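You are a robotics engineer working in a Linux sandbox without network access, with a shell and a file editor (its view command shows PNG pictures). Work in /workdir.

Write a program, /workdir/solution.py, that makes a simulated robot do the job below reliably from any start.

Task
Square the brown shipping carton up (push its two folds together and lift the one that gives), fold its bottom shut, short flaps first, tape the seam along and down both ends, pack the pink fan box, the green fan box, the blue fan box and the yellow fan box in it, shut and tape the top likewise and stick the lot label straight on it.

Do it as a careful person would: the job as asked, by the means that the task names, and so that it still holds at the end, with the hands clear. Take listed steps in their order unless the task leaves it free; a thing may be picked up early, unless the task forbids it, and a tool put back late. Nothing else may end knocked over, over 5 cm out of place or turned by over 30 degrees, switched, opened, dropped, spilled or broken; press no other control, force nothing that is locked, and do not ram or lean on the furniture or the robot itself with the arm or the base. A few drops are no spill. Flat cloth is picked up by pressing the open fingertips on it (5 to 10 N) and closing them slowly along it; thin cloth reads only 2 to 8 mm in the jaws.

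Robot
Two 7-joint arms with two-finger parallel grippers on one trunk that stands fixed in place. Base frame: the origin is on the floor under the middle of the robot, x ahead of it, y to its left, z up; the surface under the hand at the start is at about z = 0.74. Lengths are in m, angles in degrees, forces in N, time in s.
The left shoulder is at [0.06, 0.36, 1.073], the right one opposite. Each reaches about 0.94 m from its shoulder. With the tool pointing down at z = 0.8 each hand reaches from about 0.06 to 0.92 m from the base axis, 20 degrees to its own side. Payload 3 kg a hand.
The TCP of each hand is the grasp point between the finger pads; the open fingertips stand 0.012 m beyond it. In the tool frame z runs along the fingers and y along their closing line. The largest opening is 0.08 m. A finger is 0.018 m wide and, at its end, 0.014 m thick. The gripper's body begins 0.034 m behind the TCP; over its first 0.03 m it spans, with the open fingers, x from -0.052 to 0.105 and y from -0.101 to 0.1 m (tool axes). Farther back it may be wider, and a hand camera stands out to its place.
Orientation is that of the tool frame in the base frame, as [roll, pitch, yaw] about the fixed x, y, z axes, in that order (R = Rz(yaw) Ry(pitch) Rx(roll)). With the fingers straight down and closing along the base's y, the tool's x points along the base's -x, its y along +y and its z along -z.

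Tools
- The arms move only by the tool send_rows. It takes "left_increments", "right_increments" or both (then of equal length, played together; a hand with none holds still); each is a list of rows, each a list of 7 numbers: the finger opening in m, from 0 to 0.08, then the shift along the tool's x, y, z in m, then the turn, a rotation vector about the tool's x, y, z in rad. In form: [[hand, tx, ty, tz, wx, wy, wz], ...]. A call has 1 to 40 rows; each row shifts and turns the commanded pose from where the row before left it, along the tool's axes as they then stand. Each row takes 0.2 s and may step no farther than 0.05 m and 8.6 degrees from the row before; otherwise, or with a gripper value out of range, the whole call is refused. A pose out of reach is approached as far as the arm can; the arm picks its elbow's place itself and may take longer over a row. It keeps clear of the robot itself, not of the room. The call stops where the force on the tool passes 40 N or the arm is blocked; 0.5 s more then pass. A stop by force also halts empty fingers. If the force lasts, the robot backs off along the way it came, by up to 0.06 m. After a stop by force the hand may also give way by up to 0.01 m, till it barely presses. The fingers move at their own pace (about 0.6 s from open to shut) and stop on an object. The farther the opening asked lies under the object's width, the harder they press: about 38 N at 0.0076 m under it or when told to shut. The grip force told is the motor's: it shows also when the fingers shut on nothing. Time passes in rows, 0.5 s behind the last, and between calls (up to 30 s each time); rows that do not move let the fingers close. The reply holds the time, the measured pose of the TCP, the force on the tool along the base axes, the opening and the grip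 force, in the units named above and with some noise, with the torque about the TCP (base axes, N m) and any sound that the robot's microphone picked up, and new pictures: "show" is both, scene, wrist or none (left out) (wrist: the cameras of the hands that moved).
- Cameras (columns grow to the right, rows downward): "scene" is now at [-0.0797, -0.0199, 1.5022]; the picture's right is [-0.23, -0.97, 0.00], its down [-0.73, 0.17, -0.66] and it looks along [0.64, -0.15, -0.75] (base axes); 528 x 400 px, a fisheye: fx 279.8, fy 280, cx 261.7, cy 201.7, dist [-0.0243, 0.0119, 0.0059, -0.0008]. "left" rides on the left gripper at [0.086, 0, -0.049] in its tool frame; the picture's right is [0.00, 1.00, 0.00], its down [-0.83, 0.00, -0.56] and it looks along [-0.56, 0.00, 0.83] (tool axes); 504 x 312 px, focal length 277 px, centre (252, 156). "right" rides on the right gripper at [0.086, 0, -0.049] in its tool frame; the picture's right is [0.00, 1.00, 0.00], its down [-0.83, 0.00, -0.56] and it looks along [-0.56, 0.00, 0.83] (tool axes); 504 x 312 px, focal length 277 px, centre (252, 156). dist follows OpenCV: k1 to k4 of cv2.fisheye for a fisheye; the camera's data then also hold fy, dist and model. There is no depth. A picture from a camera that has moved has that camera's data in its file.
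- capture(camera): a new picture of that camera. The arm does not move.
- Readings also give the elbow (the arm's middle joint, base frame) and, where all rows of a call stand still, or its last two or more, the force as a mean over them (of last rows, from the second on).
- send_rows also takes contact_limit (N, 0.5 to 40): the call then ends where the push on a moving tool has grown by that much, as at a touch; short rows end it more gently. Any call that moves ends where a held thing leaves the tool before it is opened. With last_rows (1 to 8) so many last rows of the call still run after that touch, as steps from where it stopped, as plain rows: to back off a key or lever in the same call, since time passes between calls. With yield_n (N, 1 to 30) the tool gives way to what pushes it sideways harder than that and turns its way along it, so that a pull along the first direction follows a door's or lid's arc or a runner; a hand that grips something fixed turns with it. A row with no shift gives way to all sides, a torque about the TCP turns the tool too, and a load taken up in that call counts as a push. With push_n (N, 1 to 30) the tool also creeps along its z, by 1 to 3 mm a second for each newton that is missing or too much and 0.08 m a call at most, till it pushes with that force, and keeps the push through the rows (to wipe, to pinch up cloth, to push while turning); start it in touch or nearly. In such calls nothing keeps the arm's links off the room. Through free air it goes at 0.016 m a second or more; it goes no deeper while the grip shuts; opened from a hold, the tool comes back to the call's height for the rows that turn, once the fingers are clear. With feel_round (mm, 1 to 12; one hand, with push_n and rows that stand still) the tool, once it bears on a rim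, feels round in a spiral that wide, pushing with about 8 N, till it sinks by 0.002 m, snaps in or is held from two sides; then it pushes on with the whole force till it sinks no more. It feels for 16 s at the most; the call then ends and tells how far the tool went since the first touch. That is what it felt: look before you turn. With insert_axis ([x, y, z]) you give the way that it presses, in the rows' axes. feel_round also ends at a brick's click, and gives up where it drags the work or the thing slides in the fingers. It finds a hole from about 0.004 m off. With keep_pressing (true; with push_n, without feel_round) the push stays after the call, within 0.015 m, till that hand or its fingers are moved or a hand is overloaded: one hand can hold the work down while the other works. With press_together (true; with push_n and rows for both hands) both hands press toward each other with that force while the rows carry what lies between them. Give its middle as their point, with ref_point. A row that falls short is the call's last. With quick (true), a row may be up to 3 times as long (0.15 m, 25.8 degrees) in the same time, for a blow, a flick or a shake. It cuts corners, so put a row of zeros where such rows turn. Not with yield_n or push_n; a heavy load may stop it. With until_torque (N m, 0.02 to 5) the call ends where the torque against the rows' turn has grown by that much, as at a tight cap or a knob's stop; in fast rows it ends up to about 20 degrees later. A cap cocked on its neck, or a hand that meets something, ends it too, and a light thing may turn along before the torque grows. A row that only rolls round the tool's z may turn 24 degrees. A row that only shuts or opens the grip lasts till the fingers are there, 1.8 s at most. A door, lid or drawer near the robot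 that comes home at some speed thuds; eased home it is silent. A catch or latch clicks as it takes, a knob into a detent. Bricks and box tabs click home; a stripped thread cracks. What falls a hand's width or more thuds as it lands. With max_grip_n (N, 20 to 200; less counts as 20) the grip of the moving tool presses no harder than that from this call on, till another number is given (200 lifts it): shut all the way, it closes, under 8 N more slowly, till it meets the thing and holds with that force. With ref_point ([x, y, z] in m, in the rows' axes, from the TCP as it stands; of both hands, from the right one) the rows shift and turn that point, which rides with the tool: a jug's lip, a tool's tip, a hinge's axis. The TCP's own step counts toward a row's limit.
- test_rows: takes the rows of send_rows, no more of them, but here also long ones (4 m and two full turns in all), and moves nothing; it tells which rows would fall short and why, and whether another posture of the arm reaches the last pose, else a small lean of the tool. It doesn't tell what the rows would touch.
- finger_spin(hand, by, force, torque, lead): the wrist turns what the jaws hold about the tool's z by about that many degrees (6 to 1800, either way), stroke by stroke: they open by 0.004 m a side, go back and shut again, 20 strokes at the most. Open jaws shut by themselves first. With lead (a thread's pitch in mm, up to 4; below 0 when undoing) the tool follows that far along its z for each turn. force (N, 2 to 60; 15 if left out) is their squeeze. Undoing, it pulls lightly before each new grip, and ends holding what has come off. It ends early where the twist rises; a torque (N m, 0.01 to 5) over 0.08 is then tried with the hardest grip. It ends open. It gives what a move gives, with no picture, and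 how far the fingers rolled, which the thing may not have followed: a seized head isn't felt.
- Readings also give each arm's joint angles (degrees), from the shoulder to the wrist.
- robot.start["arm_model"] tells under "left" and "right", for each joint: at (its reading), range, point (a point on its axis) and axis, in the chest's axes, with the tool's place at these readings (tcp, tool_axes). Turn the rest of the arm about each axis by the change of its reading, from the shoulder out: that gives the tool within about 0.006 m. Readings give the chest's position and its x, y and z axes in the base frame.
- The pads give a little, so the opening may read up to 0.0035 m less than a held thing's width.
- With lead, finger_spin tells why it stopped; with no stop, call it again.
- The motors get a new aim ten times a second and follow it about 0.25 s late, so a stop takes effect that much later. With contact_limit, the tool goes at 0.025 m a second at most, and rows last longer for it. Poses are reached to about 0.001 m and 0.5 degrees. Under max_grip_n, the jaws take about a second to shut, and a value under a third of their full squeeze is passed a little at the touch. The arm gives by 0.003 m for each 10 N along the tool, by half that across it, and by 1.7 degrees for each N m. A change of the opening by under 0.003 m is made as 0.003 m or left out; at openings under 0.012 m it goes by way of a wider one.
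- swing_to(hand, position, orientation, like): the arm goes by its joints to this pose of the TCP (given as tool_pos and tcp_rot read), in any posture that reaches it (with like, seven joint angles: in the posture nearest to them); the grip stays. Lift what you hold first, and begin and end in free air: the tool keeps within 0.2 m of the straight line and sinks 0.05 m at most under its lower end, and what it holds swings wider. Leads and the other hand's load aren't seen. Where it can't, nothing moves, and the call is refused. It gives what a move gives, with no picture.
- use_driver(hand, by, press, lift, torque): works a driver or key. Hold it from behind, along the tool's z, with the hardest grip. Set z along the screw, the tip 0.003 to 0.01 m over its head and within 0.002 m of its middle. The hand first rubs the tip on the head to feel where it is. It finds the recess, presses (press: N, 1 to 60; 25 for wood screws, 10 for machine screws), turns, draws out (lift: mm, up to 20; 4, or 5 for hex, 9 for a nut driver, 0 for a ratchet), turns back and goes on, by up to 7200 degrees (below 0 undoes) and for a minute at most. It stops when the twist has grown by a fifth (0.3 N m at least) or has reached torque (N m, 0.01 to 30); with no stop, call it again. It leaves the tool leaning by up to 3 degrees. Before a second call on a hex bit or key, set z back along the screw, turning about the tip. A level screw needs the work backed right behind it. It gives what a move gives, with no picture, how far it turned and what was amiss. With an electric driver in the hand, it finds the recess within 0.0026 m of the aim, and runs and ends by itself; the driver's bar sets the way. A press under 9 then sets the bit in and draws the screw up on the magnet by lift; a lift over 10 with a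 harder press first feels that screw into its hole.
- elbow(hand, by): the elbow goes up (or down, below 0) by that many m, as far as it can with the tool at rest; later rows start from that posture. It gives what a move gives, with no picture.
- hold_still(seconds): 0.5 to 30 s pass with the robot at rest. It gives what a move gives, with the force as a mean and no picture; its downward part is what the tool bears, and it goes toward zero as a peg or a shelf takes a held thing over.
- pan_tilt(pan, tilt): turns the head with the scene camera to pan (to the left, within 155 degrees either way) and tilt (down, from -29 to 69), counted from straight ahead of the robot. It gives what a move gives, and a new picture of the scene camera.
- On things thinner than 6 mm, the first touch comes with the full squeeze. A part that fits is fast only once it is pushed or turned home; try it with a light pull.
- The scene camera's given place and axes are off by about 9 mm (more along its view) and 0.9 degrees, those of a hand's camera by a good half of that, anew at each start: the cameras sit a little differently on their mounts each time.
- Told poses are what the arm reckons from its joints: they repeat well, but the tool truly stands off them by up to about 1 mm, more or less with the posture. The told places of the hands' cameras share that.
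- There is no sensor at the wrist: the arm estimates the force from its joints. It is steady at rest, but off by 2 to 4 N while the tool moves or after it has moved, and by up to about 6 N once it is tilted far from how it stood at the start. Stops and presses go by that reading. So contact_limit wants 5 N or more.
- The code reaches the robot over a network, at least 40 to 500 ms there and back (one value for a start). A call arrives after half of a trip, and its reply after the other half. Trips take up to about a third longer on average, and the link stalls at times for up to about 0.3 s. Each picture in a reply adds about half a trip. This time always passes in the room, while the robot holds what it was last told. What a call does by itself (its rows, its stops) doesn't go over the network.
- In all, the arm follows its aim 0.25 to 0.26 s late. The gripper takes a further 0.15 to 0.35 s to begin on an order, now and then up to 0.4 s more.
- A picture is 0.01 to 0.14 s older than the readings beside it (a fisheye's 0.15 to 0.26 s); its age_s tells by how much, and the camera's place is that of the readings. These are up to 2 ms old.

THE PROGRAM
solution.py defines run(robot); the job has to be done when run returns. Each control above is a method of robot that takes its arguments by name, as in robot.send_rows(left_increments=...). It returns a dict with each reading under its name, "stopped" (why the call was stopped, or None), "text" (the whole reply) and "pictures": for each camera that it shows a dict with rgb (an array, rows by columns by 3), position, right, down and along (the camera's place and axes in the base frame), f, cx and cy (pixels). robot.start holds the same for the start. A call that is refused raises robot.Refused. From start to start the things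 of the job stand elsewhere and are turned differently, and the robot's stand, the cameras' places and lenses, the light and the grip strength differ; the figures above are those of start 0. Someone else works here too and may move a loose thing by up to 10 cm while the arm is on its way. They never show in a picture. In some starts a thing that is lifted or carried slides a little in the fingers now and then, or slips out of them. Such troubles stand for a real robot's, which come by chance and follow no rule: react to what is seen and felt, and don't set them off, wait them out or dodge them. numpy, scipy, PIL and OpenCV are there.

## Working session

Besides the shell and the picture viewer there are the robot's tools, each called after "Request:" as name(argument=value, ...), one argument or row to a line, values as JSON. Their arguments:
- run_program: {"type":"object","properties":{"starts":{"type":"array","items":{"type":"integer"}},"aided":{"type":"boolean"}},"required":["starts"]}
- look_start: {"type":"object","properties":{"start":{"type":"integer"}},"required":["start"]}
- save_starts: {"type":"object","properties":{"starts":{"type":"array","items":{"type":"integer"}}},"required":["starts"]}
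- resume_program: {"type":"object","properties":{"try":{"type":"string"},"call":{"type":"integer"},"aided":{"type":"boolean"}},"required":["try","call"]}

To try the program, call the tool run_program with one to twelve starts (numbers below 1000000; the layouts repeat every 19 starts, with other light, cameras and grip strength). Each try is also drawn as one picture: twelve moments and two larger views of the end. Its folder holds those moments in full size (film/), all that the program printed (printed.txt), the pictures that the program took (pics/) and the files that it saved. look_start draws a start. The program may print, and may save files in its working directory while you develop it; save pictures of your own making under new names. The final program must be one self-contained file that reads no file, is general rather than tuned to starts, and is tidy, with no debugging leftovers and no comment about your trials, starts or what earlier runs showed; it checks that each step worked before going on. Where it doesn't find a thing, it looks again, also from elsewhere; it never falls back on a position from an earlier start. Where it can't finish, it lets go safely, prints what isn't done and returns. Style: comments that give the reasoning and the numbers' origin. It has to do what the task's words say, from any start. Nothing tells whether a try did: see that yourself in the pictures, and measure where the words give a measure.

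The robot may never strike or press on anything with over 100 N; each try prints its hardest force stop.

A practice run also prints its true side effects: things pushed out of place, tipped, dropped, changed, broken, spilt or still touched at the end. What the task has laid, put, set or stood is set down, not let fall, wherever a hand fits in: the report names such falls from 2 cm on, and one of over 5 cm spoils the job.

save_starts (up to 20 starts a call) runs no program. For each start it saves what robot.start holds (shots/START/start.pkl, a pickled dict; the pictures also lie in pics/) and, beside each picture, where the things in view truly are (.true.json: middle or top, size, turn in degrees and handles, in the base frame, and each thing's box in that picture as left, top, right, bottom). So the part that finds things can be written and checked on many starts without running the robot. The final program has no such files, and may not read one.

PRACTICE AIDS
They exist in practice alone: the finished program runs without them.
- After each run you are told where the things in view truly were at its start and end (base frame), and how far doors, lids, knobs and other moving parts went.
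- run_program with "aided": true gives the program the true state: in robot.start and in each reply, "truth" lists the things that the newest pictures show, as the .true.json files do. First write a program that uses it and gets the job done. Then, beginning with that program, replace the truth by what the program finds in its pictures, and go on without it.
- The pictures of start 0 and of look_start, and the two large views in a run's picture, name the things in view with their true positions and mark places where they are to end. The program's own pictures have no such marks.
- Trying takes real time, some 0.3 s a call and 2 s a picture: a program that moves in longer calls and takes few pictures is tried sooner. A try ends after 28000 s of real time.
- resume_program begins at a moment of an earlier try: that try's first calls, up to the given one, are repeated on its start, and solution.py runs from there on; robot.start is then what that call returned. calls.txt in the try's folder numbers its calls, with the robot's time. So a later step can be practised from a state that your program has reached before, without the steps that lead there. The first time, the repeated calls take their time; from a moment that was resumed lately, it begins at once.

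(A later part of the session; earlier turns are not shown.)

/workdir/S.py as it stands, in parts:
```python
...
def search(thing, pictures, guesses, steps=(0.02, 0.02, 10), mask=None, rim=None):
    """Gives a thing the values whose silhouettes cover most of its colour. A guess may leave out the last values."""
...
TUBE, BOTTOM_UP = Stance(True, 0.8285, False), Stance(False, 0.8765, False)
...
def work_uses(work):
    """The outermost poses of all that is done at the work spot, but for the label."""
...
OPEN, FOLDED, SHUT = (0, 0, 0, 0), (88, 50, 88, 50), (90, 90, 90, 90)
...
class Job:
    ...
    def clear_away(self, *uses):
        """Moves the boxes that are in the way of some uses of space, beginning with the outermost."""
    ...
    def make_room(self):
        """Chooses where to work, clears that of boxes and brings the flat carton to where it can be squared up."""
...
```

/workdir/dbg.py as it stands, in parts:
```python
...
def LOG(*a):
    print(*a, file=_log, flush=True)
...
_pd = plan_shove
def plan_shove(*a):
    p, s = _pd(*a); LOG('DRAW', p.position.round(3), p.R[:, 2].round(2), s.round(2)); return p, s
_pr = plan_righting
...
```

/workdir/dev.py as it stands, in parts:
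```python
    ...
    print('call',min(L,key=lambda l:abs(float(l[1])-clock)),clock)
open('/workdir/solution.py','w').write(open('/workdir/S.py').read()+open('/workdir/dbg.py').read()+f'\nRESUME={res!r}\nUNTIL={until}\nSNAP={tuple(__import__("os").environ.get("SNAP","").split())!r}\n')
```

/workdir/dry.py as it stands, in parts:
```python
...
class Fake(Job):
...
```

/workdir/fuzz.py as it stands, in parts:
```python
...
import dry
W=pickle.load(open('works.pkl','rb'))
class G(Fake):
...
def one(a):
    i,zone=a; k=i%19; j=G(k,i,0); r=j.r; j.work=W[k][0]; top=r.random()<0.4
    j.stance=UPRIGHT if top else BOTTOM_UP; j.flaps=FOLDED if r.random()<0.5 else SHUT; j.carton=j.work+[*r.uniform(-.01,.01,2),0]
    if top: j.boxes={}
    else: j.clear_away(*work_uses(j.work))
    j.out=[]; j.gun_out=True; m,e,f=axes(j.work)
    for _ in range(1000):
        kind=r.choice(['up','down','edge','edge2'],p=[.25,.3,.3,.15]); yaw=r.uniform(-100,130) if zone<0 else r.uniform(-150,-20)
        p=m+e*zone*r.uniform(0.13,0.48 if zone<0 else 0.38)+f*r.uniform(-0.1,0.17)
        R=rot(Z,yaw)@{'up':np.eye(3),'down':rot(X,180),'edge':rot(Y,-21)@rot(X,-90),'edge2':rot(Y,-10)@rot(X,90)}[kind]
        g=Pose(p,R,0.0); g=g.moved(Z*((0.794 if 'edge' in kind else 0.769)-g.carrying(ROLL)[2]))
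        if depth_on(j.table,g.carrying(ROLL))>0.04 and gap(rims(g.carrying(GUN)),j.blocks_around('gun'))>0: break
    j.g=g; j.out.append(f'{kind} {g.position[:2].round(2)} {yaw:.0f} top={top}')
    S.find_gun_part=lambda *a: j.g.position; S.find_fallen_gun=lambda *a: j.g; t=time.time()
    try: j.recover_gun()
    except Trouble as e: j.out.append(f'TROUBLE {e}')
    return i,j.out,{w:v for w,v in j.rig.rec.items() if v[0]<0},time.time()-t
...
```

```bash
cd /workdir && cat > k130.py <<'E'
from fuzz import *
for i in range(19):
    k=i%19; j=G(k,i,0); j.work=W[k][0]; j.stance=BOTTOM_UP; j.flaps=SHUT; j.carton=j.work.copy()
    try: j.clear_away(*work_uses(j.work)); print(k,j.out)
    except Trouble as e: print(k,'TR',e,j.c,j.out,j.boxes,j.label,j.work)
E
python k130.py 2>&1 | cut -c1-400
```

```text
0 TR there is no room for the fingers pink ['b>0.63,0.14', 'boxshove', 'g>0.48,0.08'] {'pink': array([ 0.612, -0.118, 13.01 ]), 'green': array([  0.48,   0.08, -90.  ]), 'blue': array([0.63, 0.14, 0.  ]), 'yellow': array([  0.853,   0.087, -49.571])} [ 0.76  -0.162 14.767] [ 0.568 -0.18  80.   ]
1 ['g>0.45,0.29']
2 TR there is no room for the fingers pink ['boxshove', 'g>0.51,0.14'] {'pink': array([ 0.569, -0.053, -7.783]), 'green': array([  0.51,   0.14, -90.  ]), 'blue': array([  0.626,   0.206, -39.979]), 'yellow': array([  0.839,   0.186, -49.182])} [ 0.775  0.002 24.7  ] [ 0.578 -0.18  90.   ]
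3 []
4 []
5 ['p>0.51,0.08']
6 ['boxshove', 'p>0.51,0.08']
7 TR there is no room for the fingers pink ['g>0.42,0.05'] {'pink': array([ 0.53 , -0.118,  0.113]), 'green': array([ 0.42,  0.05, 90.  ]), 'blue': array([ 0.56 ,  0.168, 21.232]), 'yellow': array([  0.764,   0.082, -46.479])} [ 0.744 -0.1   26.175] [ 0.538 -0.2   75.   ]
8 TR there is no room for the fingers green ['b>0.63,0.14'] {'pink': array([ 0.654, -0.112,  0.697]), 'green': array([  0.505,  -0.037, -12.652]), 'blue': array([0.63, 0.14, 0.  ]), 'yellow': array([ 0.82 ,  0.072, 20.339])} [ 0.785 -0.104 16.452] [ 0.568 -0.18  80.   ]
9 ['p>0.75,0.38']
10 TR there is no room for the fingers green [] {'pink': array([ 0.533, -0.033,  8.178]), 'green': array([  0.661,  -0.001, -79.751]), 'blue': array([  0.557,   0.179, -59.438]), 'yellow': array([ 0.754,  0.17 , 51.026])} [  0.773  -0.069 -17.677] [ 0.568 -0.18  80.   ]
11 ['p>0.48,0.38']
12 TR there is no room for the fingers green [] {'pink': array([  0.44 ,   0.101, -55.022]), 'green': array([  0.474,  -0.031, -12.915]), 'blue': array([ 0.601,  0.217, -1.536]), 'yellow': array([0.759, 0.126, 7.34 ])} [  0.706  -0.044 -28.105] [ 0.518 -0.2   85.   ]
13 ['p>0.69,0.32']
14 ['p>0.57,0.11']
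15 TR there is no room for the fingers pink ['g>0.51,0.08'] {'pink': array([ 0.693, -0.042,  9.532]), 'green': array([ 0.51,  0.08, 90.  ]), 'blue': array([  0.596,   0.21 , -34.848]), 'yellow': array([  0.855,   0.19 , -53.105])} [ 0.831 -0.039 -3.177] [ 0.597 -0.16  85.   ]
16 TR there is no room for the fingers pink [] {'pink': array([  0.431,   0.009, -10.888]), 'green': array([0.467, 0.098, 5.926]), 'blue': array([ 0.566,  0.187, 14.429]), 'yellow': array([  0.807,   0.132, -77.839])} [ 0.616  0.031 11.651] [ 0.43 -0.2  90.  ]
17 ['p>0.48,0.29']
18 ['p>0.75,0.38']
```

```bash
cd /workdir && cat > k130.py <<'E'
from dry import *
B={}
for k in range(19):
    j=Fake(k,0,0); j.make_room(); B[k]=(j.work,j.boxes)
pickle.dump(B,open('works2.pkl','wb'))
E
python k130.py && python - <<'E'
s=open('/workdir/fuzz.py').read()
s=s.replace("works.pkl","works2.pkl").replace("else: j.clear_away(*work_uses(j.work))","else: j.boxes=dict(W[k][1])")
open('/workdir/fuzz.py','w').write(s)
s=open('/workdir/dbg.py').read()
s=s.replace("p, s = _pd(*a); LOG('DRAW', p.position.round(3), p.R[:, 2].round(2), s.round(2)); return p, s","h, p, s = _pd(*a); LOG('DRAW', h, p.position.round(3), p.R[:, 2].round(2), s.round(2)); return h, p, s")
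open('/workdir/dbg.py','w').write(s)
E
time timeout 560 python fuzz.py 76 -1 2>&1 | cut -c1-260
```

```text
59 edge [ 0.6  -0.39] 5 top=False carry25[0.   0.07 0.  ] shover>[ 0.59 -0.31]26 g>0.51,0.20 carry15[0.02 0.08 0.  ]
bad 0 [(0, 24), (1, 41), (2, 6), (3, 4), (4, 1)] max time 8.469074487686157
real	0m34.562s
user	1m8.269s
sys	0m0.072s
```

```bash
cd /workdir && time timeout 280 python fuzz.py 380 -1 2>&1 | cut -c1-230; time timeout 280 python fuzz.py 76 1 2>&1 | cut -c1-230
```

```text
59 edge [ 0.6  -0.39] 5 top=False carry25[0.   0.07 0.  ] shover>[ 0.59 -0.31]26 g>0.51,0.20 carry15[0.02 0.08 0.  ]
83 up [ 0.41 -0.35] -49 top=False TROUBLE there is no room for the fingers at the tape gun
103 edge [ 0.43 -0.38] -37 top=False carry45[0.01 0.05 0.  ] shover>[ 0.48 -0.32]-16 shover>[ 0.58 -0.35]-16 g>0.48,0.17 carry15[0.   0.09 0.  ]
124 edge [ 0.44 -0.33] -56 top=True TROUBLE there is no room for the fingers at the tape gun
160 edge [ 0.49 -0.4 ] 2 top=False g>0.48,0.11 carry45[0.01 0.05 0.  ] shover>[ 0.49 -0.48]-19 shover>[ 0.56 -0.48]-19
191 edge2 [ 0.39 -0.36] 1 top=True TROUBLE there is no room for the fingers at the tape gun
288 down [ 0.34 -0.41] -28 top=True shover>[ 0.41 -0.38]-28 TROUBLE there is no room for the fingers at the tape gun
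317 edge [ 0.46 -0.4 ] -11 top=True TROUBLE there is no room for the fingers at the tape gun
323 down [ 0.65 -0.37] -91 top=False shover>[ 0.8  -0.43]-91 shover>[ 0.84 -0.49]-91 shover>[ 0.86 -0.59]-91 TROUBLE there is no room for the fingers at the tape gun
340 edge [ 0.49 -0.35] -3 top=False carry45[0.01 0.11 0.  ] TROUBLE there is no room for the fingers at the tape gun
358 edge [ 0.54 -0.44] 66 top=True TROUBLE there is no room for the fingers at the tape gun
365 edge [ 0.39 -0.42] -5 top=True TROUBLE there is no room for the fingers at the tape gun
377 edge [ 0.59 -0.44] 60 top=False carry15[0.   0.03 0.  ] carry15[0.01 0.04 0.  ] TROUBLE there is no room for the fingers at the tape gun
bad 10 [(0, 136), (1, 189), (2, 41), (3, 10), (4, 3), (5, 1)] max time 27.135806560516357
0 edge [0.75 0.02] -106 top=False b>0.60,0.23 g>0.54,0.11 g>0.54,0.11 g>0.54,0.11 g>0.54,0.11 g>0.54,0.11 g>0.54,0.11 g>0.54,0.11 g>0.54,0.11 TROUBLE the fan boxes could not be cleared away
2 edge [0.58 0.14] -69 top=False TROUBLE there is no room for the fingers at the tape gun
3 edge [ 0.62 -0.09] -89 top=False g>0.45,0.35 TROUBLE there is no room for the fingers at the tape gun
4 down [0.63 0.03] -95 top=True TROUBLE there is no room for the fingers at the tape gun
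7 edge [0.63 0.13] -103 top=False boxshove boxshove boxshove boxshove boxshove boxshove boxshove boxshove TROUBLE the tape gun could not be brought back
10 edge [0.54 0.01] -136 top=False p>0.81,0.08 y>0.81,0.23 TROUBLE there is no room for the fingers at the tape gun
15 down [0.7  0.07] -102 top=False shovel>[0.75 0.02]-102 shovel>[ 0.76 -0.05]-102 shovel>[ 0.75 -0.12]-102 TROUBLE there is no room for the fingers at the tape gun
17 edge [ 0.68 -0.07] -44 top=False g>0.78,0.32 TROUBLE there is no room for the fingers at the tape gun
19 up [0.7  0.01] -134 top=False shovel>[ 0.72 -0.03]151 boxshove b>0.57,0.23 TROUBLE there is no room for the fingers at the tape gun
21 down [0.6  0.04] -63 top=False boxshove b>0.72,0.20 TROUBLE there is no room for the fingers at the tape gun
22 down [ 0.64 -0.05] -49 top=False b>0.48,0.26 boxshove shovel>[ 0.66 -0.2 ]-49 shover>[ 0.64 -0.36]-49 g>0.78,0.38 carry15[0.03 0.19 0.  ]
23 edge2 [0.61 0.03] -28 top=False TROUBLE there is no room for the fingers at the tape gun
25 edge [0.67 0.12] -60 top=True TROUBLE there is no room for the fingers at the tape gun
26 edge2 [0.61 0.05] -122 top=True shovel>[0.66 0.02]-112 shovel>[ 0.7  -0.01]173 TROUBLE there is no room for the fingers at the tape gun
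27 edge [0.59 0.09] -40 top=False TROUBLE there is no room for the fingers at the tape gun
28 down [ 0.72 -0.08] -61 top=False g>0.51,0.11 shovel>[ 0.78 -0.17]-61 TROUBLE there is no room for the fingers at the tape gun
29 down [0.73 0.04] -114 top=False boxshove boxshove TROUBLE there is no room for the fingers at the tape gun
31 down [0.52 0.05] -59 top=False b>0.63,0.29 TROUBLE there is no room for the fingers at the tape gun
34 down [0.76 0.13] -109 top=True shovel>[0.74 0.06]-109 TROUBLE there is no room for the fingers at the tape gun
35 up [0.36 0.03] -102 top=False shovel>[0.4 0. ]-177 shovel>[ 0.4  -0.01]158 shovel>[ 0.47 -0.01]158 TROUBLE there is no room for the fingers at the tape gun
38 edge [0.76 0.07] -66 top=True shovel>[0.83 0.1 ]-45 shovel>[ 0.91 -0.04]-45 TROUBLE there is no room for the fingers at the tape gun
39 edge [0.59 0.12] -138 top=False TROUBLE there is no room for the fingers at the tape gun
42 edge [0.5  0.07] -26 top=True TROUBLE there is no room for the fingers at the tape gun
43 edge [0.71 0.  ] -50 top=False boxshove p>0.51,0.29 TROUBLE there is no room for the fingers at the tape gun
53 down [0.74 0.09] -95 top=False shovel>[0.76 0.02]-95 shovel>[0.77 0.01]-120 TROUBLE there is no room for the fingers at the tape gun
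54 up [ 0.6  -0.07] -50 top=False shovel>[ 0.65 -0.11]-50 TROUBLE there is no room for the fingers at the tape gun
55 down [0.7  0.06] -134 top=True TROUBLE there is no room for the fingers at the tape gun
56 down [0.64 0.1 ] -88 top=False shovel>[0.74 0.06]-88 shovel>[ 0.75 -0.01]-88 TROUBLE there is no room for the fingers at the tape gun
57 down [0.77 0.04] -58 top=False boxshove p>0.51,0.23 TROUBLE there is no room for the fingers at the tape gun
59 edge [0.69 0.1 ] -106 top=False boxshove p>0.54,0.29 TROUBLE there is no room for the fingers at the tape gun
61 up [ 0.68 -0.02] -37 top=False shovel>[ 0.73 -0.07]-37 TROUBLE there is no room for the fingers at the tape gun
62 down [0.59 0.09] -64 top=False b>0.66,0.38 TROUBLE there is no room for the fingers at the tape gun
64 down [0.61 0.11] -107 top=False shovel>[0.6  0.04]-107 g>0.81,0.20 boxshove boxshove TROUBLE there is no room for the fingers at the tape gun
66 edge [ 0.68 -0.04] -47 top=False g>0.48,0.35 TROUBLE there is no room for the fingers at the tape gun
72 edge [0.52 0.06] -119 top=True TROUBLE there is no room for the fingers at the tape gun
74 edge [0.54 0.06] -34 top=False p>0.78,0.29 TROUBLE there is no room for the fingers at the tape gun
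75 down [0.69 0.14] -97 top=False shovel>[0.67 0.08]-97 shovel>[0.73 0.03]-97 y>0.51,0.08 TROUBLE there is no room for the fingers at the tape gun
bad 36 [(0, 13), (1, 25), (2, 19), (3, 11), (4, 4), (5, 1), (6, 1), (9, 1), (10, 1)] max time 24.56494665145874
real	2m49.955s
user	5m37.503s
sys	0m0.135s

real	3m26.984s
user	6m35.180s
sys	0m0.110s
```

```bash
cd /workdir && ls -d runs/140_* && cat > k131.py <<'E'
import re,sys,collections,glob
T=collections.Counter(); n=0
for f in glob.glob('runs/140_*/log.txt'):
    L=open(f).read()
    if 'TROUBLE' in L or 'FALLEN' in L: continue
    n+=1; last=0; held=False
    for l in L.splitlines():
        m=re.match(r'\s+([\d.]+) (\w+) (\S+)>(\w+):(\d+)',l)
        if not m: continue
        t=float(m[1]); r=re.search(r'R \[[^\]]*\] F\[[^\]]*\] o([\d.]+)',l)
        if held: T[m[3]+'>'+m[4]+':'+m[5]]+=t-last
        if r: held=0.015<float(r[1])<0.03 and ('gun' in m[4] or held)
        last=t
print(n,sum(T.values())/n)
for k,v in T.items(): print(k,round(v/n,1),end=' | ')
E
python k131.py; cat k121.py | head -30; python k121.py 2>&1 | cut -c1-170 | tail -45
```

```text
runs/140_start153
runs/140_start154
runs/140_start155
runs/140_start158
runs/140_start160
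runs/140_start161
runs/140_start163
runs/140_start164
runs/140_start165
runs/140_start166
runs/140_start168
runs/140_start170
5 390.9
pick_gun>take_gun:2169 14.5 | pick_gun>take_gun:2170 3.6 | pick_gun>take_gun:2171 2.8 | measure_hold>carry:1692 4.9 | measure_hold>carry:1696 16.3 | measure_hold>fly:1683 16.2 | measure_hold>fly:1685 16.3 | tape>measure_hold:2249 15.7 | tape>fly:1683 15.6 | tape>fly:1685 12.9 | tape>tape_from_left:2336 13.3 | tape_from_left>lift_elbow:622 1.8 | hold_carton>fly:1683 6.0 | hold_carton>fly:1685 7.8 | tape_from_left>hold_carton:2305 12.8 | tape_from_left>start_strip:2323 9.0 | tape_from_left>start_strip:2324 31.3 | tape_from_left>start_strip:2327 7.4 | start_strip>release_carton:2312 10.6 | release_carton>glide:1669 7.1 | tape>tape_from_left:2342 21.4 | tape>tape_from_left:2343 6.3 | rise>glide:1669 5.9 | tape>tape_from_right:2350 9.4 | tape_from_right>hold_carton:2305 12.8 | tape>tape_from_right:2352 6.0 | tape_from_right>lift_elbow:622 1.8 | tape_from_right>start_strip:2323 5.3 | tape_from_right>start_strip:2324 31.1 | tape_from_right>start_strip:2327 7.2 | tape>tape_from_right:2356 8.9 | tape>tape_from_right:2357 14.2 | return_gun>carry:1692 1.7 | return_gun>carry:1696 3.6 | tape>return_gun:2262 4.9 | tape>return_gun:2263 3.6 | tape>return_gun:2267 14.5 | tape>return_gun:2268 6.4 | from off import *
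import re,sys
seen=set()
for f in sorted(glob.glob('runs/1[0-9][0-9]_*/log.txt')):
    if int(f[5:8])<int(sys.argv[1]): continue
    L=open(f).read().splitlines(); dr=None; sp=glob.glob(f.replace('log.txt','state[2-9].pkl'))
    if not sp: continue
    d=pickle.load(open(sp[0],'rb'))[1][1]
    for i,l in enumerate(L):
        if l.startswith('STEP'): st=l.split()[1]
        if l.startswith('LETGO') and 'Dropped' in l and ('tape' in l or 'purpose' in l):
            dr=re.findall(r"'(\w+:\d+)",l)[1:3]; prev=[x for x in L[max(0,i-3):i] if 'R [' in x]; pos=np.array(re.search(r'R \[([^]]*)\]',prev[-1])[1].split(),float) if prev else np.zeros(3)
            j7=re.findall(r'J\[([^]]*)\]',prev[-1])[-1].split()[-1] if prev else ''; row=re.search(r'row (\d+)',l)
        if l.startswith('FALLEN') and dr:
            m=re.search(r'true \[([^]]*)\] .* (\S+) (\S+)$',l); w=d['work']; mm,e,ff=axes(w)
            s='%s st%s %s r%s j7 %s | hand along %.2f depth %.2f z %.2f | seam depth %.2f'%(f[5:-8],st,' '.join(dr).replace('tape_from_','').replace(' move:577',''),row and row[1],j7,(pos-mm)@e,depth_on(d['table'],pos),pos[2],depth_on(d['table'],w))
            if m: p=np.array(m[1].split(','),float); print(s,'| gun along %.2f depth %.2f'%((p-mm)@e,depth_on(d['table'],p)),'yaw',m[2],'tilt',m[3])
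            else: print(s,'| LOST')
            dr=None
Traceback (most recent call last):
  File "/workdir/k121.py", line 5, in <module>
    if int(f[5:8])<int(sys.argv[1]): continue
                       ~~~~~~~~^^^
IndexError: list index out of range
```

```bash
cd /workdir && python k121.py 110 2>&1 | cut -c1-150 | sed 's/| seam depth ....//; s/hand along/h/; s/gun along/g/' | tail -42
```

```text
114_start41 st5 measure_hold:2060 move:544 r7 j7  | h 0.12 depth -0.32 z 0.00  | g -0.14 depth 0.22 yaw -2.0 tilt 17
119_start61 st5 left:2193 move:544 r5 j7 -38 | h -0.31 depth 0.17 z 1.17  | g -0.16 depth 0.17 yaw -10.0 tilt 176
119_start63 st5 measure_hold:2106 carry:1577 r11 j7 -52 | h -0.30 depth 0.22 z 1.25  | g -0.18 depth 0.18 yaw -15.0 
119_start64 st5 measure_hold:2106 carry:1577 r12 j7 -55 | h -0.27 depth 0.26 z 1.25  | g -0.13 depth 0.20 yaw -15.0 
125_start63 st5 return_gun:2137 carry:1593 r4 j7 -46 | h -0.31 depth 0.28 z 1.07  | g -0.15 depth 0.27 yaw -52.0 til
125_start64 st5 measure_hold:2123 carry:1593 r9 j7 -62 | h -0.27 depth 0.26 z 1.06  | g -0.26 depth 0.18 yaw -23.0 t
125_start64 st14 right:2222 move:544 r7 j7 -32 | h -0.30 depth 0.16 z 1.13  | g -0.20 depth 0.05 yaw -10.0 tilt 90
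125_start88 st5 pick_gun:2074 rNone j7 -16 | h -0.47 depth 0.16 z 0.83  | g -0.45 depth 0.23 yaw -17.0 tilt 0
125_start88 st5 right:2222 move:544 r9 j7 15 | h -0.30 depth 0.15 z 1.20  | g -0.23 depth 0.05 yaw -30.0 tilt 90
127_start24 st5 right:2297 move:544 r10 j7 -102 | h -0.26 depth 0.22 z 1.08  | g -0.28 depth 0.04 yaw -17.0 tilt 90
127_start50 st5 left:2283 move:544 r6 j7 -28 | h -0.30 depth 0.14 z 1.21  | g -0.33 depth 0.06 yaw -1.0 tilt 0
127_start88 st5 right:2304 move:544 r16 j7 -163 | h -0.22 depth 0.17 z 1.17  | g -0.46 depth 0.12 yaw 75.0 tilt 90
127_start92 st5 right:2304 move:544 r28 j7 -140 | h -0.29 depth 0.22 z 1.08  | g -0.46 depth 0.10 yaw 52.0 tilt 90
128_start102 st14 measure_hold:2217 carry:1660 r8 j7 -58 | h -0.28 depth 0.26 z 1.06  | g -0.27 depth 0.19 yaw -12.0
128_start102 st14 left:2304 move:548 r6 j7 -26 | h -0.30 depth 0.15 z 1.14  | g -0.17 depth 0.06 yaw -17.0 tilt 90
128_start110 st5 pick_gun:2142 rNone j7 -53 | h -0.42 depth 0.18 z 0.89  | g -0.36 depth 0.26 yaw 23.0 tilt 0
128_start110 st14 measure_hold:2217 carry:1660 r14 j7 -56 | h -0.27 depth 0.22 z 1.13  | g -0.13 depth 0.19 yaw 10.0
128_start42 st14 left:2304 move:548 r5 j7 -31 | h -0.31 depth 0.14 z 1.14  | g -0.21 depth 0.17 yaw -17.0 tilt 176
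128_start88 st14 measure_hold:2217 carry:1660 r7 j7 -46 | h -0.36 depth 0.28 z 1.06  | g -0.33 depth 0.23 yaw -30.0 
131_start102 st5 left:2268 move:548 r4 j7 -37 | h -0.30 depth 0.22 z 1.15  | g -0.16 depth 0.23 yaw -12.0 tilt 176
131_start110 st5 right:2289 move:548 r25 j7 -158 | h -0.29 depth 0.25 z 1.08  | g -0.47 depth 0.24 yaw 99.0 tilt 90
131_start114 st5 left:2268 move:548 r12 j7 -16 | h -0.29 depth 0.09 z 1.25  | g -0.18 depth 0.12 yaw -133.0 tilt 90
131_start42 st5 measure_hold:2182 fly:1626 r5 j7 -61 | h -0.32 depth 0.24 z 1.06  | g -0.29 depth 0.15 yaw -10.0 til
131_start42 st5 right:2289 move:548 r23 j7 -176 | h -0.29 depth 0.25 z 1.08  | g -0.45 depth 0.10 yaw 74.0 tilt 176
132_start133 st14 measure_hold:2221 carry:1672 r6 j7 -65 | h -0.30 depth 0.22 z 1.08  | g -0.16 depth 0.13 yaw -16.0
132_start136 st14 right:2325 move:567 r8 j7 -92 | h -0.27 depth 0.26 z 1.08  | g -0.27 depth 0.09 yaw -8.0 tilt 90
132_start137 st5 pick_gun:2158 rNone j7 -35 | h -0.35 depth 0.18 z 0.94  | g -0.38 depth 0.18 yaw 12.0 tilt 0
140_start153 st5 left:2336 r8 j7 -18 | h -0.31 depth 0.18 z 1.24  | g -0.17 depth 0.08 yaw -25.0 tilt 90
140_start154 st5 right:2352 r10 j7 -178 | h -0.18 depth 0.11 z 1.19  | g -0.40 depth 0.25 yaw 79.0 tilt 0
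140_start158 st5 left:2339 start_strip:2324 r17 j7 22 | h 0.08 depth 0.14 z 1.21  | LOST
140_start160 st5 right:2357 r31 j7 -102 | h -0.27 depth 0.22 z 1.08  | g -0.34 depth 0.04 yaw 11.0 tilt 90
140_start161 st5 left:2339 start_strip:2323 r9 j7 32 | h 0.16 depth 0.15 z 1.20  | g 0.32 depth 0.23 yaw -85.0 tilt 
140_start170 st5 right:2354 start_strip:2324 r17 j7 -163 | h -0.13 depth 0.12 z 1.16  | g -0.40 depth 0.03 yaw 38.0 
140_start170 st14 right:2350 r14 j7 -128 | h -0.29 depth 0.17 z 1.08  | g -0.46 depth 0.08 yaw 27.0 tilt 0
140_start170 st14 right:2357 r28 j7 -99 | h -0.28 depth 0.17 z 1.08  | LOST
```

```bash
cd /workdir && cat k124.py; python k124.py | cut -c1-200; grep -n "^ROLL\|^GUN\|GUN_Z =" -A3 src/d_things.py | head -30; sed -n 1,172p src/c_rig.py | grep -n "def move" -A62
```

```text
from S import *
import pickle
np.set_printoptions(precision=2, suppress=True, linewidth=200)
W=pickle.load(open('works.pkl','rb'))
def hanging(point,facing,pitch,side):
    pose=rolling((*point[:2],facing),UPRIGHT,NOMINAL_HOLD,0,point[2]-LEVELS[UPRIGHT][2],pitch)
    L=rot(heading(facing),-side)  # towards the plate
    return Pose(point+L@(pose.position-point),L@pose.R,0.0)
for k,(w,d) in W.items():
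    T=d['table']; out=[]
    for turn,pitch,side,z in ((90,-85,0,.8),(90,-69,25,.79),(90,-77,25,.79),(135,-85,15,.79),(180,-85,8,.79),(0,-55,-6,.79),(0,-55,-6,1.01),(0,-55,0,1.01)):
        xs=[x for x in np.arange(0.4,0.95,0.01) if posture('right',*hanging(np.array([x,w[1]-0.27,z]),w[2]+turn,pitch,side)[:2])[1]>=8]
        out.append(depth_on(T,(max(xs),w[1]-0.27)) if xs else -1)
    print(k,'table',T,'work',w,'d%.2f'%depth_on(T,w),'gun',d['gun'],'d%.2f'%depth_on(T,d['gun']),'leaf d%.2f'%depth_on(T,d['leaflet']),'y%.2f'%d['leaflet'][1],'lab d%.2f y%.2f'%(depth_on(T,d['label']),d['label'][1]),np.array(out))
print(TABLE_WIDTH)
0 table [0.42 0.29 0.  ] work [ 0.57 -0.18 80.  ] d0.15 gun [ 0.74 -0.71  6.8 ] d0.23 leaf d0.47 y-0.37 lab d0.34 y-0.16 [0.38 0.24 0.31 0.31 0.35 0.31 0.22 0.27]
1 table [0.31 0.38 0.5 ] work [ 0.47 -0.18 80.  ] d0.15 gun [ 0.55 -0.58  7.09] d0.22 leaf d0.48 y-0.26 lab d0.36 y-0.05 [0.41 0.34 0.41 0.41 0.41 0.41 0.32 0.37]
2 table [0.47 0.33 0.  ] work [ 0.58 -0.18 90.  ] d0.11 gun [ 0.69 -0.67 18.21] d0.22 leaf d0.42 y-0.40 lab d0.31 y0.00 [0.34 0.16 0.23 0.25 0.3  0.22 0.12 0.17]
3 table [0.32 0.43 0.  ] work [ 0.47 -0.2  80.  ] d0.15 gun [ 0.58 -0.54 29.38] d0.26 leaf d0.48 y-0.30 lab d0.35 y0.08 [0.34 0.33 0.34 0.34 0.34 0.34 0.3  0.34]
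4 table [0.37 0.49 0.  ] work [ 0.5  -0.18 85.  ] d0.13 gun [ 0.59 -0.51 10.1 ] d0.22 leaf d0.47 y-0.20 lab d0.33 y0.13 [0.3  0.28 0.3  0.3  0.3  0.3  0.24 0.29]
5 table [0.47 0.44 0.  ] work [ 0.6  -0.16 85.  ] d0.13 gun [ 0.73 -0.57 12.74] d0.23 leaf d0.50 y-0.29 lab d0.34 y0.10 [0.34 0.18 0.25 0.26 0.3  0.25 0.15 0.2 ]
6 table [0.46 0.43 0.5 ] work [ 0.6  -0.16 85.  ] d0.13 gun [ 0.74 -0.56 20.24] d0.24 leaf d0.48 y-0.22 lab d0.33 y0.08 [0.34 0.18 0.25 0.26 0.3  0.25 0.15 0.2 ]
7 table [0.37 0.29 0.  ] work [ 0.54 -0.2  75.  ] d0.17 gun [ 0.6  -0.68  7.16] d0.24 leaf d0.45 y-0.49 lab d0.38 y-0.10 [0.43 0.3  0.37 0.37 0.4  0.38 0.28 0.33]
8 table [0.41 0.28 0.5 ] work [ 0.57 -0.18 80.  ] d0.15 gun [ 0.69 -0.68 -2.5 ] d0.26 leaf d0.48 y-0.40 lab d0.37 y-0.10 [0.38 0.24 0.31 0.31 0.35 0.31 0.22 0.27]
9 table [0.42 0.44 0.  ] work [ 0.55 -0.2  85.  ] d0.13 gun [ 0.64 -0.56  9.98] d0.22 leaf d0.47 y-0.25 lab d0.33 y0.08 [0.33 0.22 0.29 0.3  0.33 0.28 0.18 0.23]
10 table [0.42 0.28 0.  ] work [ 0.57 -0.18 80.  ] d0.15 gun [ 0.61 -0.71  9.18] d0.20 leaf d0.46 y-0.41 lab d0.35 y-0.07 [0.38 0.24 0.31 0.31 0.35 0.31 0.22 0.27]
11 table [0.37 0.43 0.  ] work [ 0.52 -0.18 85.  ] d0.15 gun [ 0.6  -0.5  24.04] d0.23 leaf d0.46 y-0.29 lab d0.36 y0.06 [0.36 0.28 0.34 0.36 0.36 0.34 0.24 0.29]
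12 table [0.37 0.34 0.  ] work [ 0.52 -0.2  85.  ] d0.15 gun [  0.64  -0.67 -17.34] d0.23 leaf d0.47 y-0.34 lab d0.34 y-0.05 [0.43 0.27 0.34 0.35 0.4  0.33 0.23 0.28]
13 table [0.37 0.44 0.  ] work [ 0.5  -0.18 85.  ] d0.13 gun [ 0.58 -0.57  9.62] d0.21 leaf d0.44 y-0.35 lab d0.31 y0.09 [0.35 0.28 0.34 0.35 0.35 0.34 0.24 0.29]
14 table [0.42 0.44 0.  ] work [ 0.55 -0.2  85.  ] d0.13 gun [ 0.64 -0.56  9.81] d0.22 leaf d0.48 y-0.25 lab d0.33 y0.08 [0.33 0.22 0.29 0.3  0.33 0.28 0.18 0.23]
15 table [0.46 0.34 0.5 ] work [ 0.6  -0.16 85.  ] d0.13 gun [ 0.72 -0.6  24.91] d0.25 leaf d0.48 y-0.35 lab d0.37 y-0.04 [0.34 0.18 0.25 0.26 0.3  0.25 0.15 0.2 ]
16 table [0.32 0.38 0.  ] work [ 0.43 -0.2  90.  ] d0.11 gun [ 0.5  -0.54  9.01] d0.18 leaf d0.43 y-0.31 lab d0.30 y0.03 [0.39 0.31 0.37 0.39 0.39 0.36 0.25 0.3 ]
17 table [0.42 0.38 0.  ] work [ 0.55 -0.2  85.  ] d0.13 gun [ 0.66 -0.62  4.79] d0.24 leaf d0.45 y-0.36 lab d0.34 y-0.01 [0.38 0.22 0.29 0.3  0.35 0.28 0.18 0.23]
18 table [0.47 0.43 0.  ] work [ 0.6  -0.16 85.  ] d0.13 gun [ 0.69 -0.55 18.54] d0.23 leaf d0.43 y-0.36 lab d0.34 y0.06 [0.34 0.18 0.25 0.26 0.3  0.25 0.15 0.2 ]
1.24
26:ROLL = np.array([0.036, 0.0105, 0])
27:GUN = np.concatenate([cuboid((-0.152, -0.0258, -0.015), (-0.0265, -0.0062, 0.015)), drum(*ROLL[:2], 0.054, -0.024, 0.024),
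28-                      [[(0.084, 0.035, -0.024), (0.084, 0.035, 0.024), (0.131, -0.056, 0.024), (0.131, -0.056, -0.024)]]])
29:GUN_Z = 0.769
30-# Handle and hub are red. The steel side plate, which the gun lies on, hides most of the roll from below.
31-HUB = drum(*ROLL[:2], 0.035, 0.024, 0.024)[24::2]
32-PLATE = np.array([[(-0.038, -0.033, -0.029), (-0.038, 0.022, -0.029), (0.068, 0.022, -0.029), (0.15, -0.055, -0.029)]])
11:    def moved(self, shift):
12-        return self._replace(position=self.position + shift)
13-
14-    def raised(self, z):
15-        return self.moved(Z * (z - self.position[2]))
16-
17-    def opened(self, opening):
18-        return self._replace(opening=opening)
19-
20-    def carrying(self, points):
21-        """Points of the pose's own frame in the base frame."""
22-        return points @ self.R.T + self.position
23-
24-
25-def tip_at(point, R, opening, x=0.0, y=0.0):
26-    """The pose that puts a point (x, y) of the plane of the fingertips at `point`."""
27-    return Pose(point - R @ [x, y, 0.012], R, opening)
28-
29-
30-def increment(start, goal):
31-    """The row that leads from one pose to another."""
32-    spin = Rotation.from_matrix(start.R.T @ goal.R).as_rotvec()
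33-    opening = start.opening if goal.opening is None else goal.opening
34-    return [float(value) for value in (opening, *((goal.position - start.position) @ start.R), *spin)]
35-
36-
37-def between(start, goal, share):
38-    opening, *row = increment(start, goal)
39-    shift, spin = np.reshape(row, (2, 3)) * share
40-    return Pose(start.position + start.R @ shift, start.R @ cv2.Rodrigues(spin)[0], opening)
41-
42-
43-# Among the things a hand sinks by no more than this a row: with the stop's delay, a blow then stays under 85 N.
44-SINK = 0.011
45-
46-
47-class Touched(Trouble):
48-    """The arm, or a hand with a contact limit, has met something."""
49-
50-
51-class Dropped(Trouble):
52-    """What a hand held has left it."""
53-
54-
55-class FellShort(Trouble):
56-    """An arm has come to the end of its reach or of a joint."""
57-
58-
59-class Refused(Trouble):
60-    """The robot has not taken a call."""
61-
62-
63-class Rig:
64-    """The robot's calls, in terms of poses in the base frame."""
65-
66-    def __init__(self, robot):
67-        self.robot, self.readings = robot, dict(robot.start)
68-        self.aim = {hand: self.pose(hand) for hand in HANDS}
69-        self.cameras = {name: Camera(name) for name in ("scene", *HANDS)}
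70-
71-    def call(self, control, **arguments):
72-        try:
73-            reply = getattr(self.robot, control)(**arguments)
--
95:    def move(self, left=None, right=None, step=0.04, turn=7.5, loose=False, **options):
96-        """Straight moves through poses, both hands' in step, by at most `step` m and `turn` degrees a row.
97-
98-        Any stop is trouble, except with `loose` that something has left the jaws.
99-        """
100-        paths = {hand: [path] if isinstance(path, Pose) else list(path)
101-                 for hand, path in zip(HANDS, (left, right)) if path is not None}
102-        poses = {hand: [self.aim[hand]] for hand in paths}
103-        for i in range(max(map(len, paths.values()))):
104-            legs = {hand: (poses[hand][-1], path[min(i, len(path) - 1)]) for hand, path in paths.items()}
105-            sizes = [np.linalg.norm(np.reshape(increment(*leg)[1:], (2, 3)), axis=1) for leg in legs.values()]
106-            sinking = [start.position[2] - goal.position[2] for start, goal in legs.values() if goal.position[2] < 1.05]
107-            count = max(1, math.ceil(max(*np.max(sizes, 0) / [step, math.radians(turn)], max(sinking, default=0) / SINK) - 1e-6))
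108-            for hand, leg in legs.items():
109-                poses[hand] += [between(*leg, (k + 1) / count) for k in range(count)]
110-        while len(poses[hand]) > 1:
111-            rows = {hand + "_increments": [increment(*pair) for pair in zip(way, way[1:41])] for hand, way in poses.items()}
112-            reply = self.call("send_rows", **rows, **options)
113-            stop = reply["stopped"] or next((key for key in reply if "out of reach" in key), None)
114-            row = re.search(r"row (\d+)", stop or "")
115-            poses = {hand: way[min(int(row[1]) if row else 40, len(way) - 1):] for hand, way in poses.items()}
116-            for hand, way in poses.items():
117-                self.aim[hand] = self.pose(hand).opened(way[0].opening) if stop else way[0]
118-            if stop and loose and "left the tool" in stop:
119-                return self.move(**poses, step=step, turn=turn, loose=loose, **options)
120-            if stop:
121-                kinds = {"as much as was asked": Touched, "blocked": Touched, "left the tool": Dropped, "out of reach": FellShort}
122-                raise next((kinds[words] for words in kinds if words in stop), Trouble)(f"a move ended early ({stop})")
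123-
124-    def grip(self, hand, opening, force=200):
125-        """Opens or shuts the fingers, with at most this force, and gives the opening they come to."""
126-        self.move(**{hand: [self.aim[hand].opened(opening)] * 6}, max_grip_n=force, loose=True)
127-        return self.opening(hand)
128-
129-    def swing(self, hand, pose, like):
130-        """Goes through free air to a pose, in the posture most like some joint angles, and tells if it got there.
131-
132-        Where the way to that posture is barred the robot takes any other one, so the elbow's place is checked.
133-        """
134-        def go(position, R, joints):
135-            if abs(joints[1]) < 8:  # over an upright upper arm, a turned third joint would later lean the elbow sideways
136-                joints = np.array([joints[0] + joints[2], joints[1] * cosd(joints[2]), 0, *joints[3:]])
137-            angles = Rotation.from_matrix(R).as_euler("xyz", degrees=True)
138-            try:
139-                reply = self.call("swing_to", hand=hand, position=position.tolist(), orientation=angles.tolist(), like=joints.tolist())
140-            except Refused:
141-                return False
142-            self.aim[hand] = self.pose(hand).opened(self.aim[hand].opening)
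143-            if reply["stopped"]:
144-                raise Trouble(f"the {hand} arm was stopped: {reply['stopped']}")
145-            return np.linalg.norm(reply[hand + "_elbow"] - arm_points(hand, joints)[0]) < 0.12
146-
147-        like = min((joints for joints, _ in postures(hand, pose.position, pose.R)), key=partial(unlike, like), default=like)
148-        if go(pose.position, pose.R, like):
149-            return True
150-        # A wide change of the wrist strays too far from the straight line, so it is made in stages: with a stop half way,
151-        # fingers down, or with the sixth joint at 23 degrees, where the TCP lies on the axis that the wrist then turns about.
152-        ends, half_way = np.array([self.pose(hand).position, pose.position]), (like + self.joints(hand)) / 2
153-        middle = np.append(ends.mean(0)[:2], ends[:, 2].max() + 0.03)
154-        stops = [(middle, down(yaw), joints) for yaw in range(0, 360, 15) for joints, _ in postures(hand, middle, down(yaw))[:1]]
155-        if any(go(*stop) and go(pose.position, pose.R, like) for stop in sorted(stops, key=lambda stop: unlike(stop[2], half_way))[:3]):
156-            return True
157-        for wrist in (self.joints(hand), (like + self.joints(hand)) / 2, like):
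```

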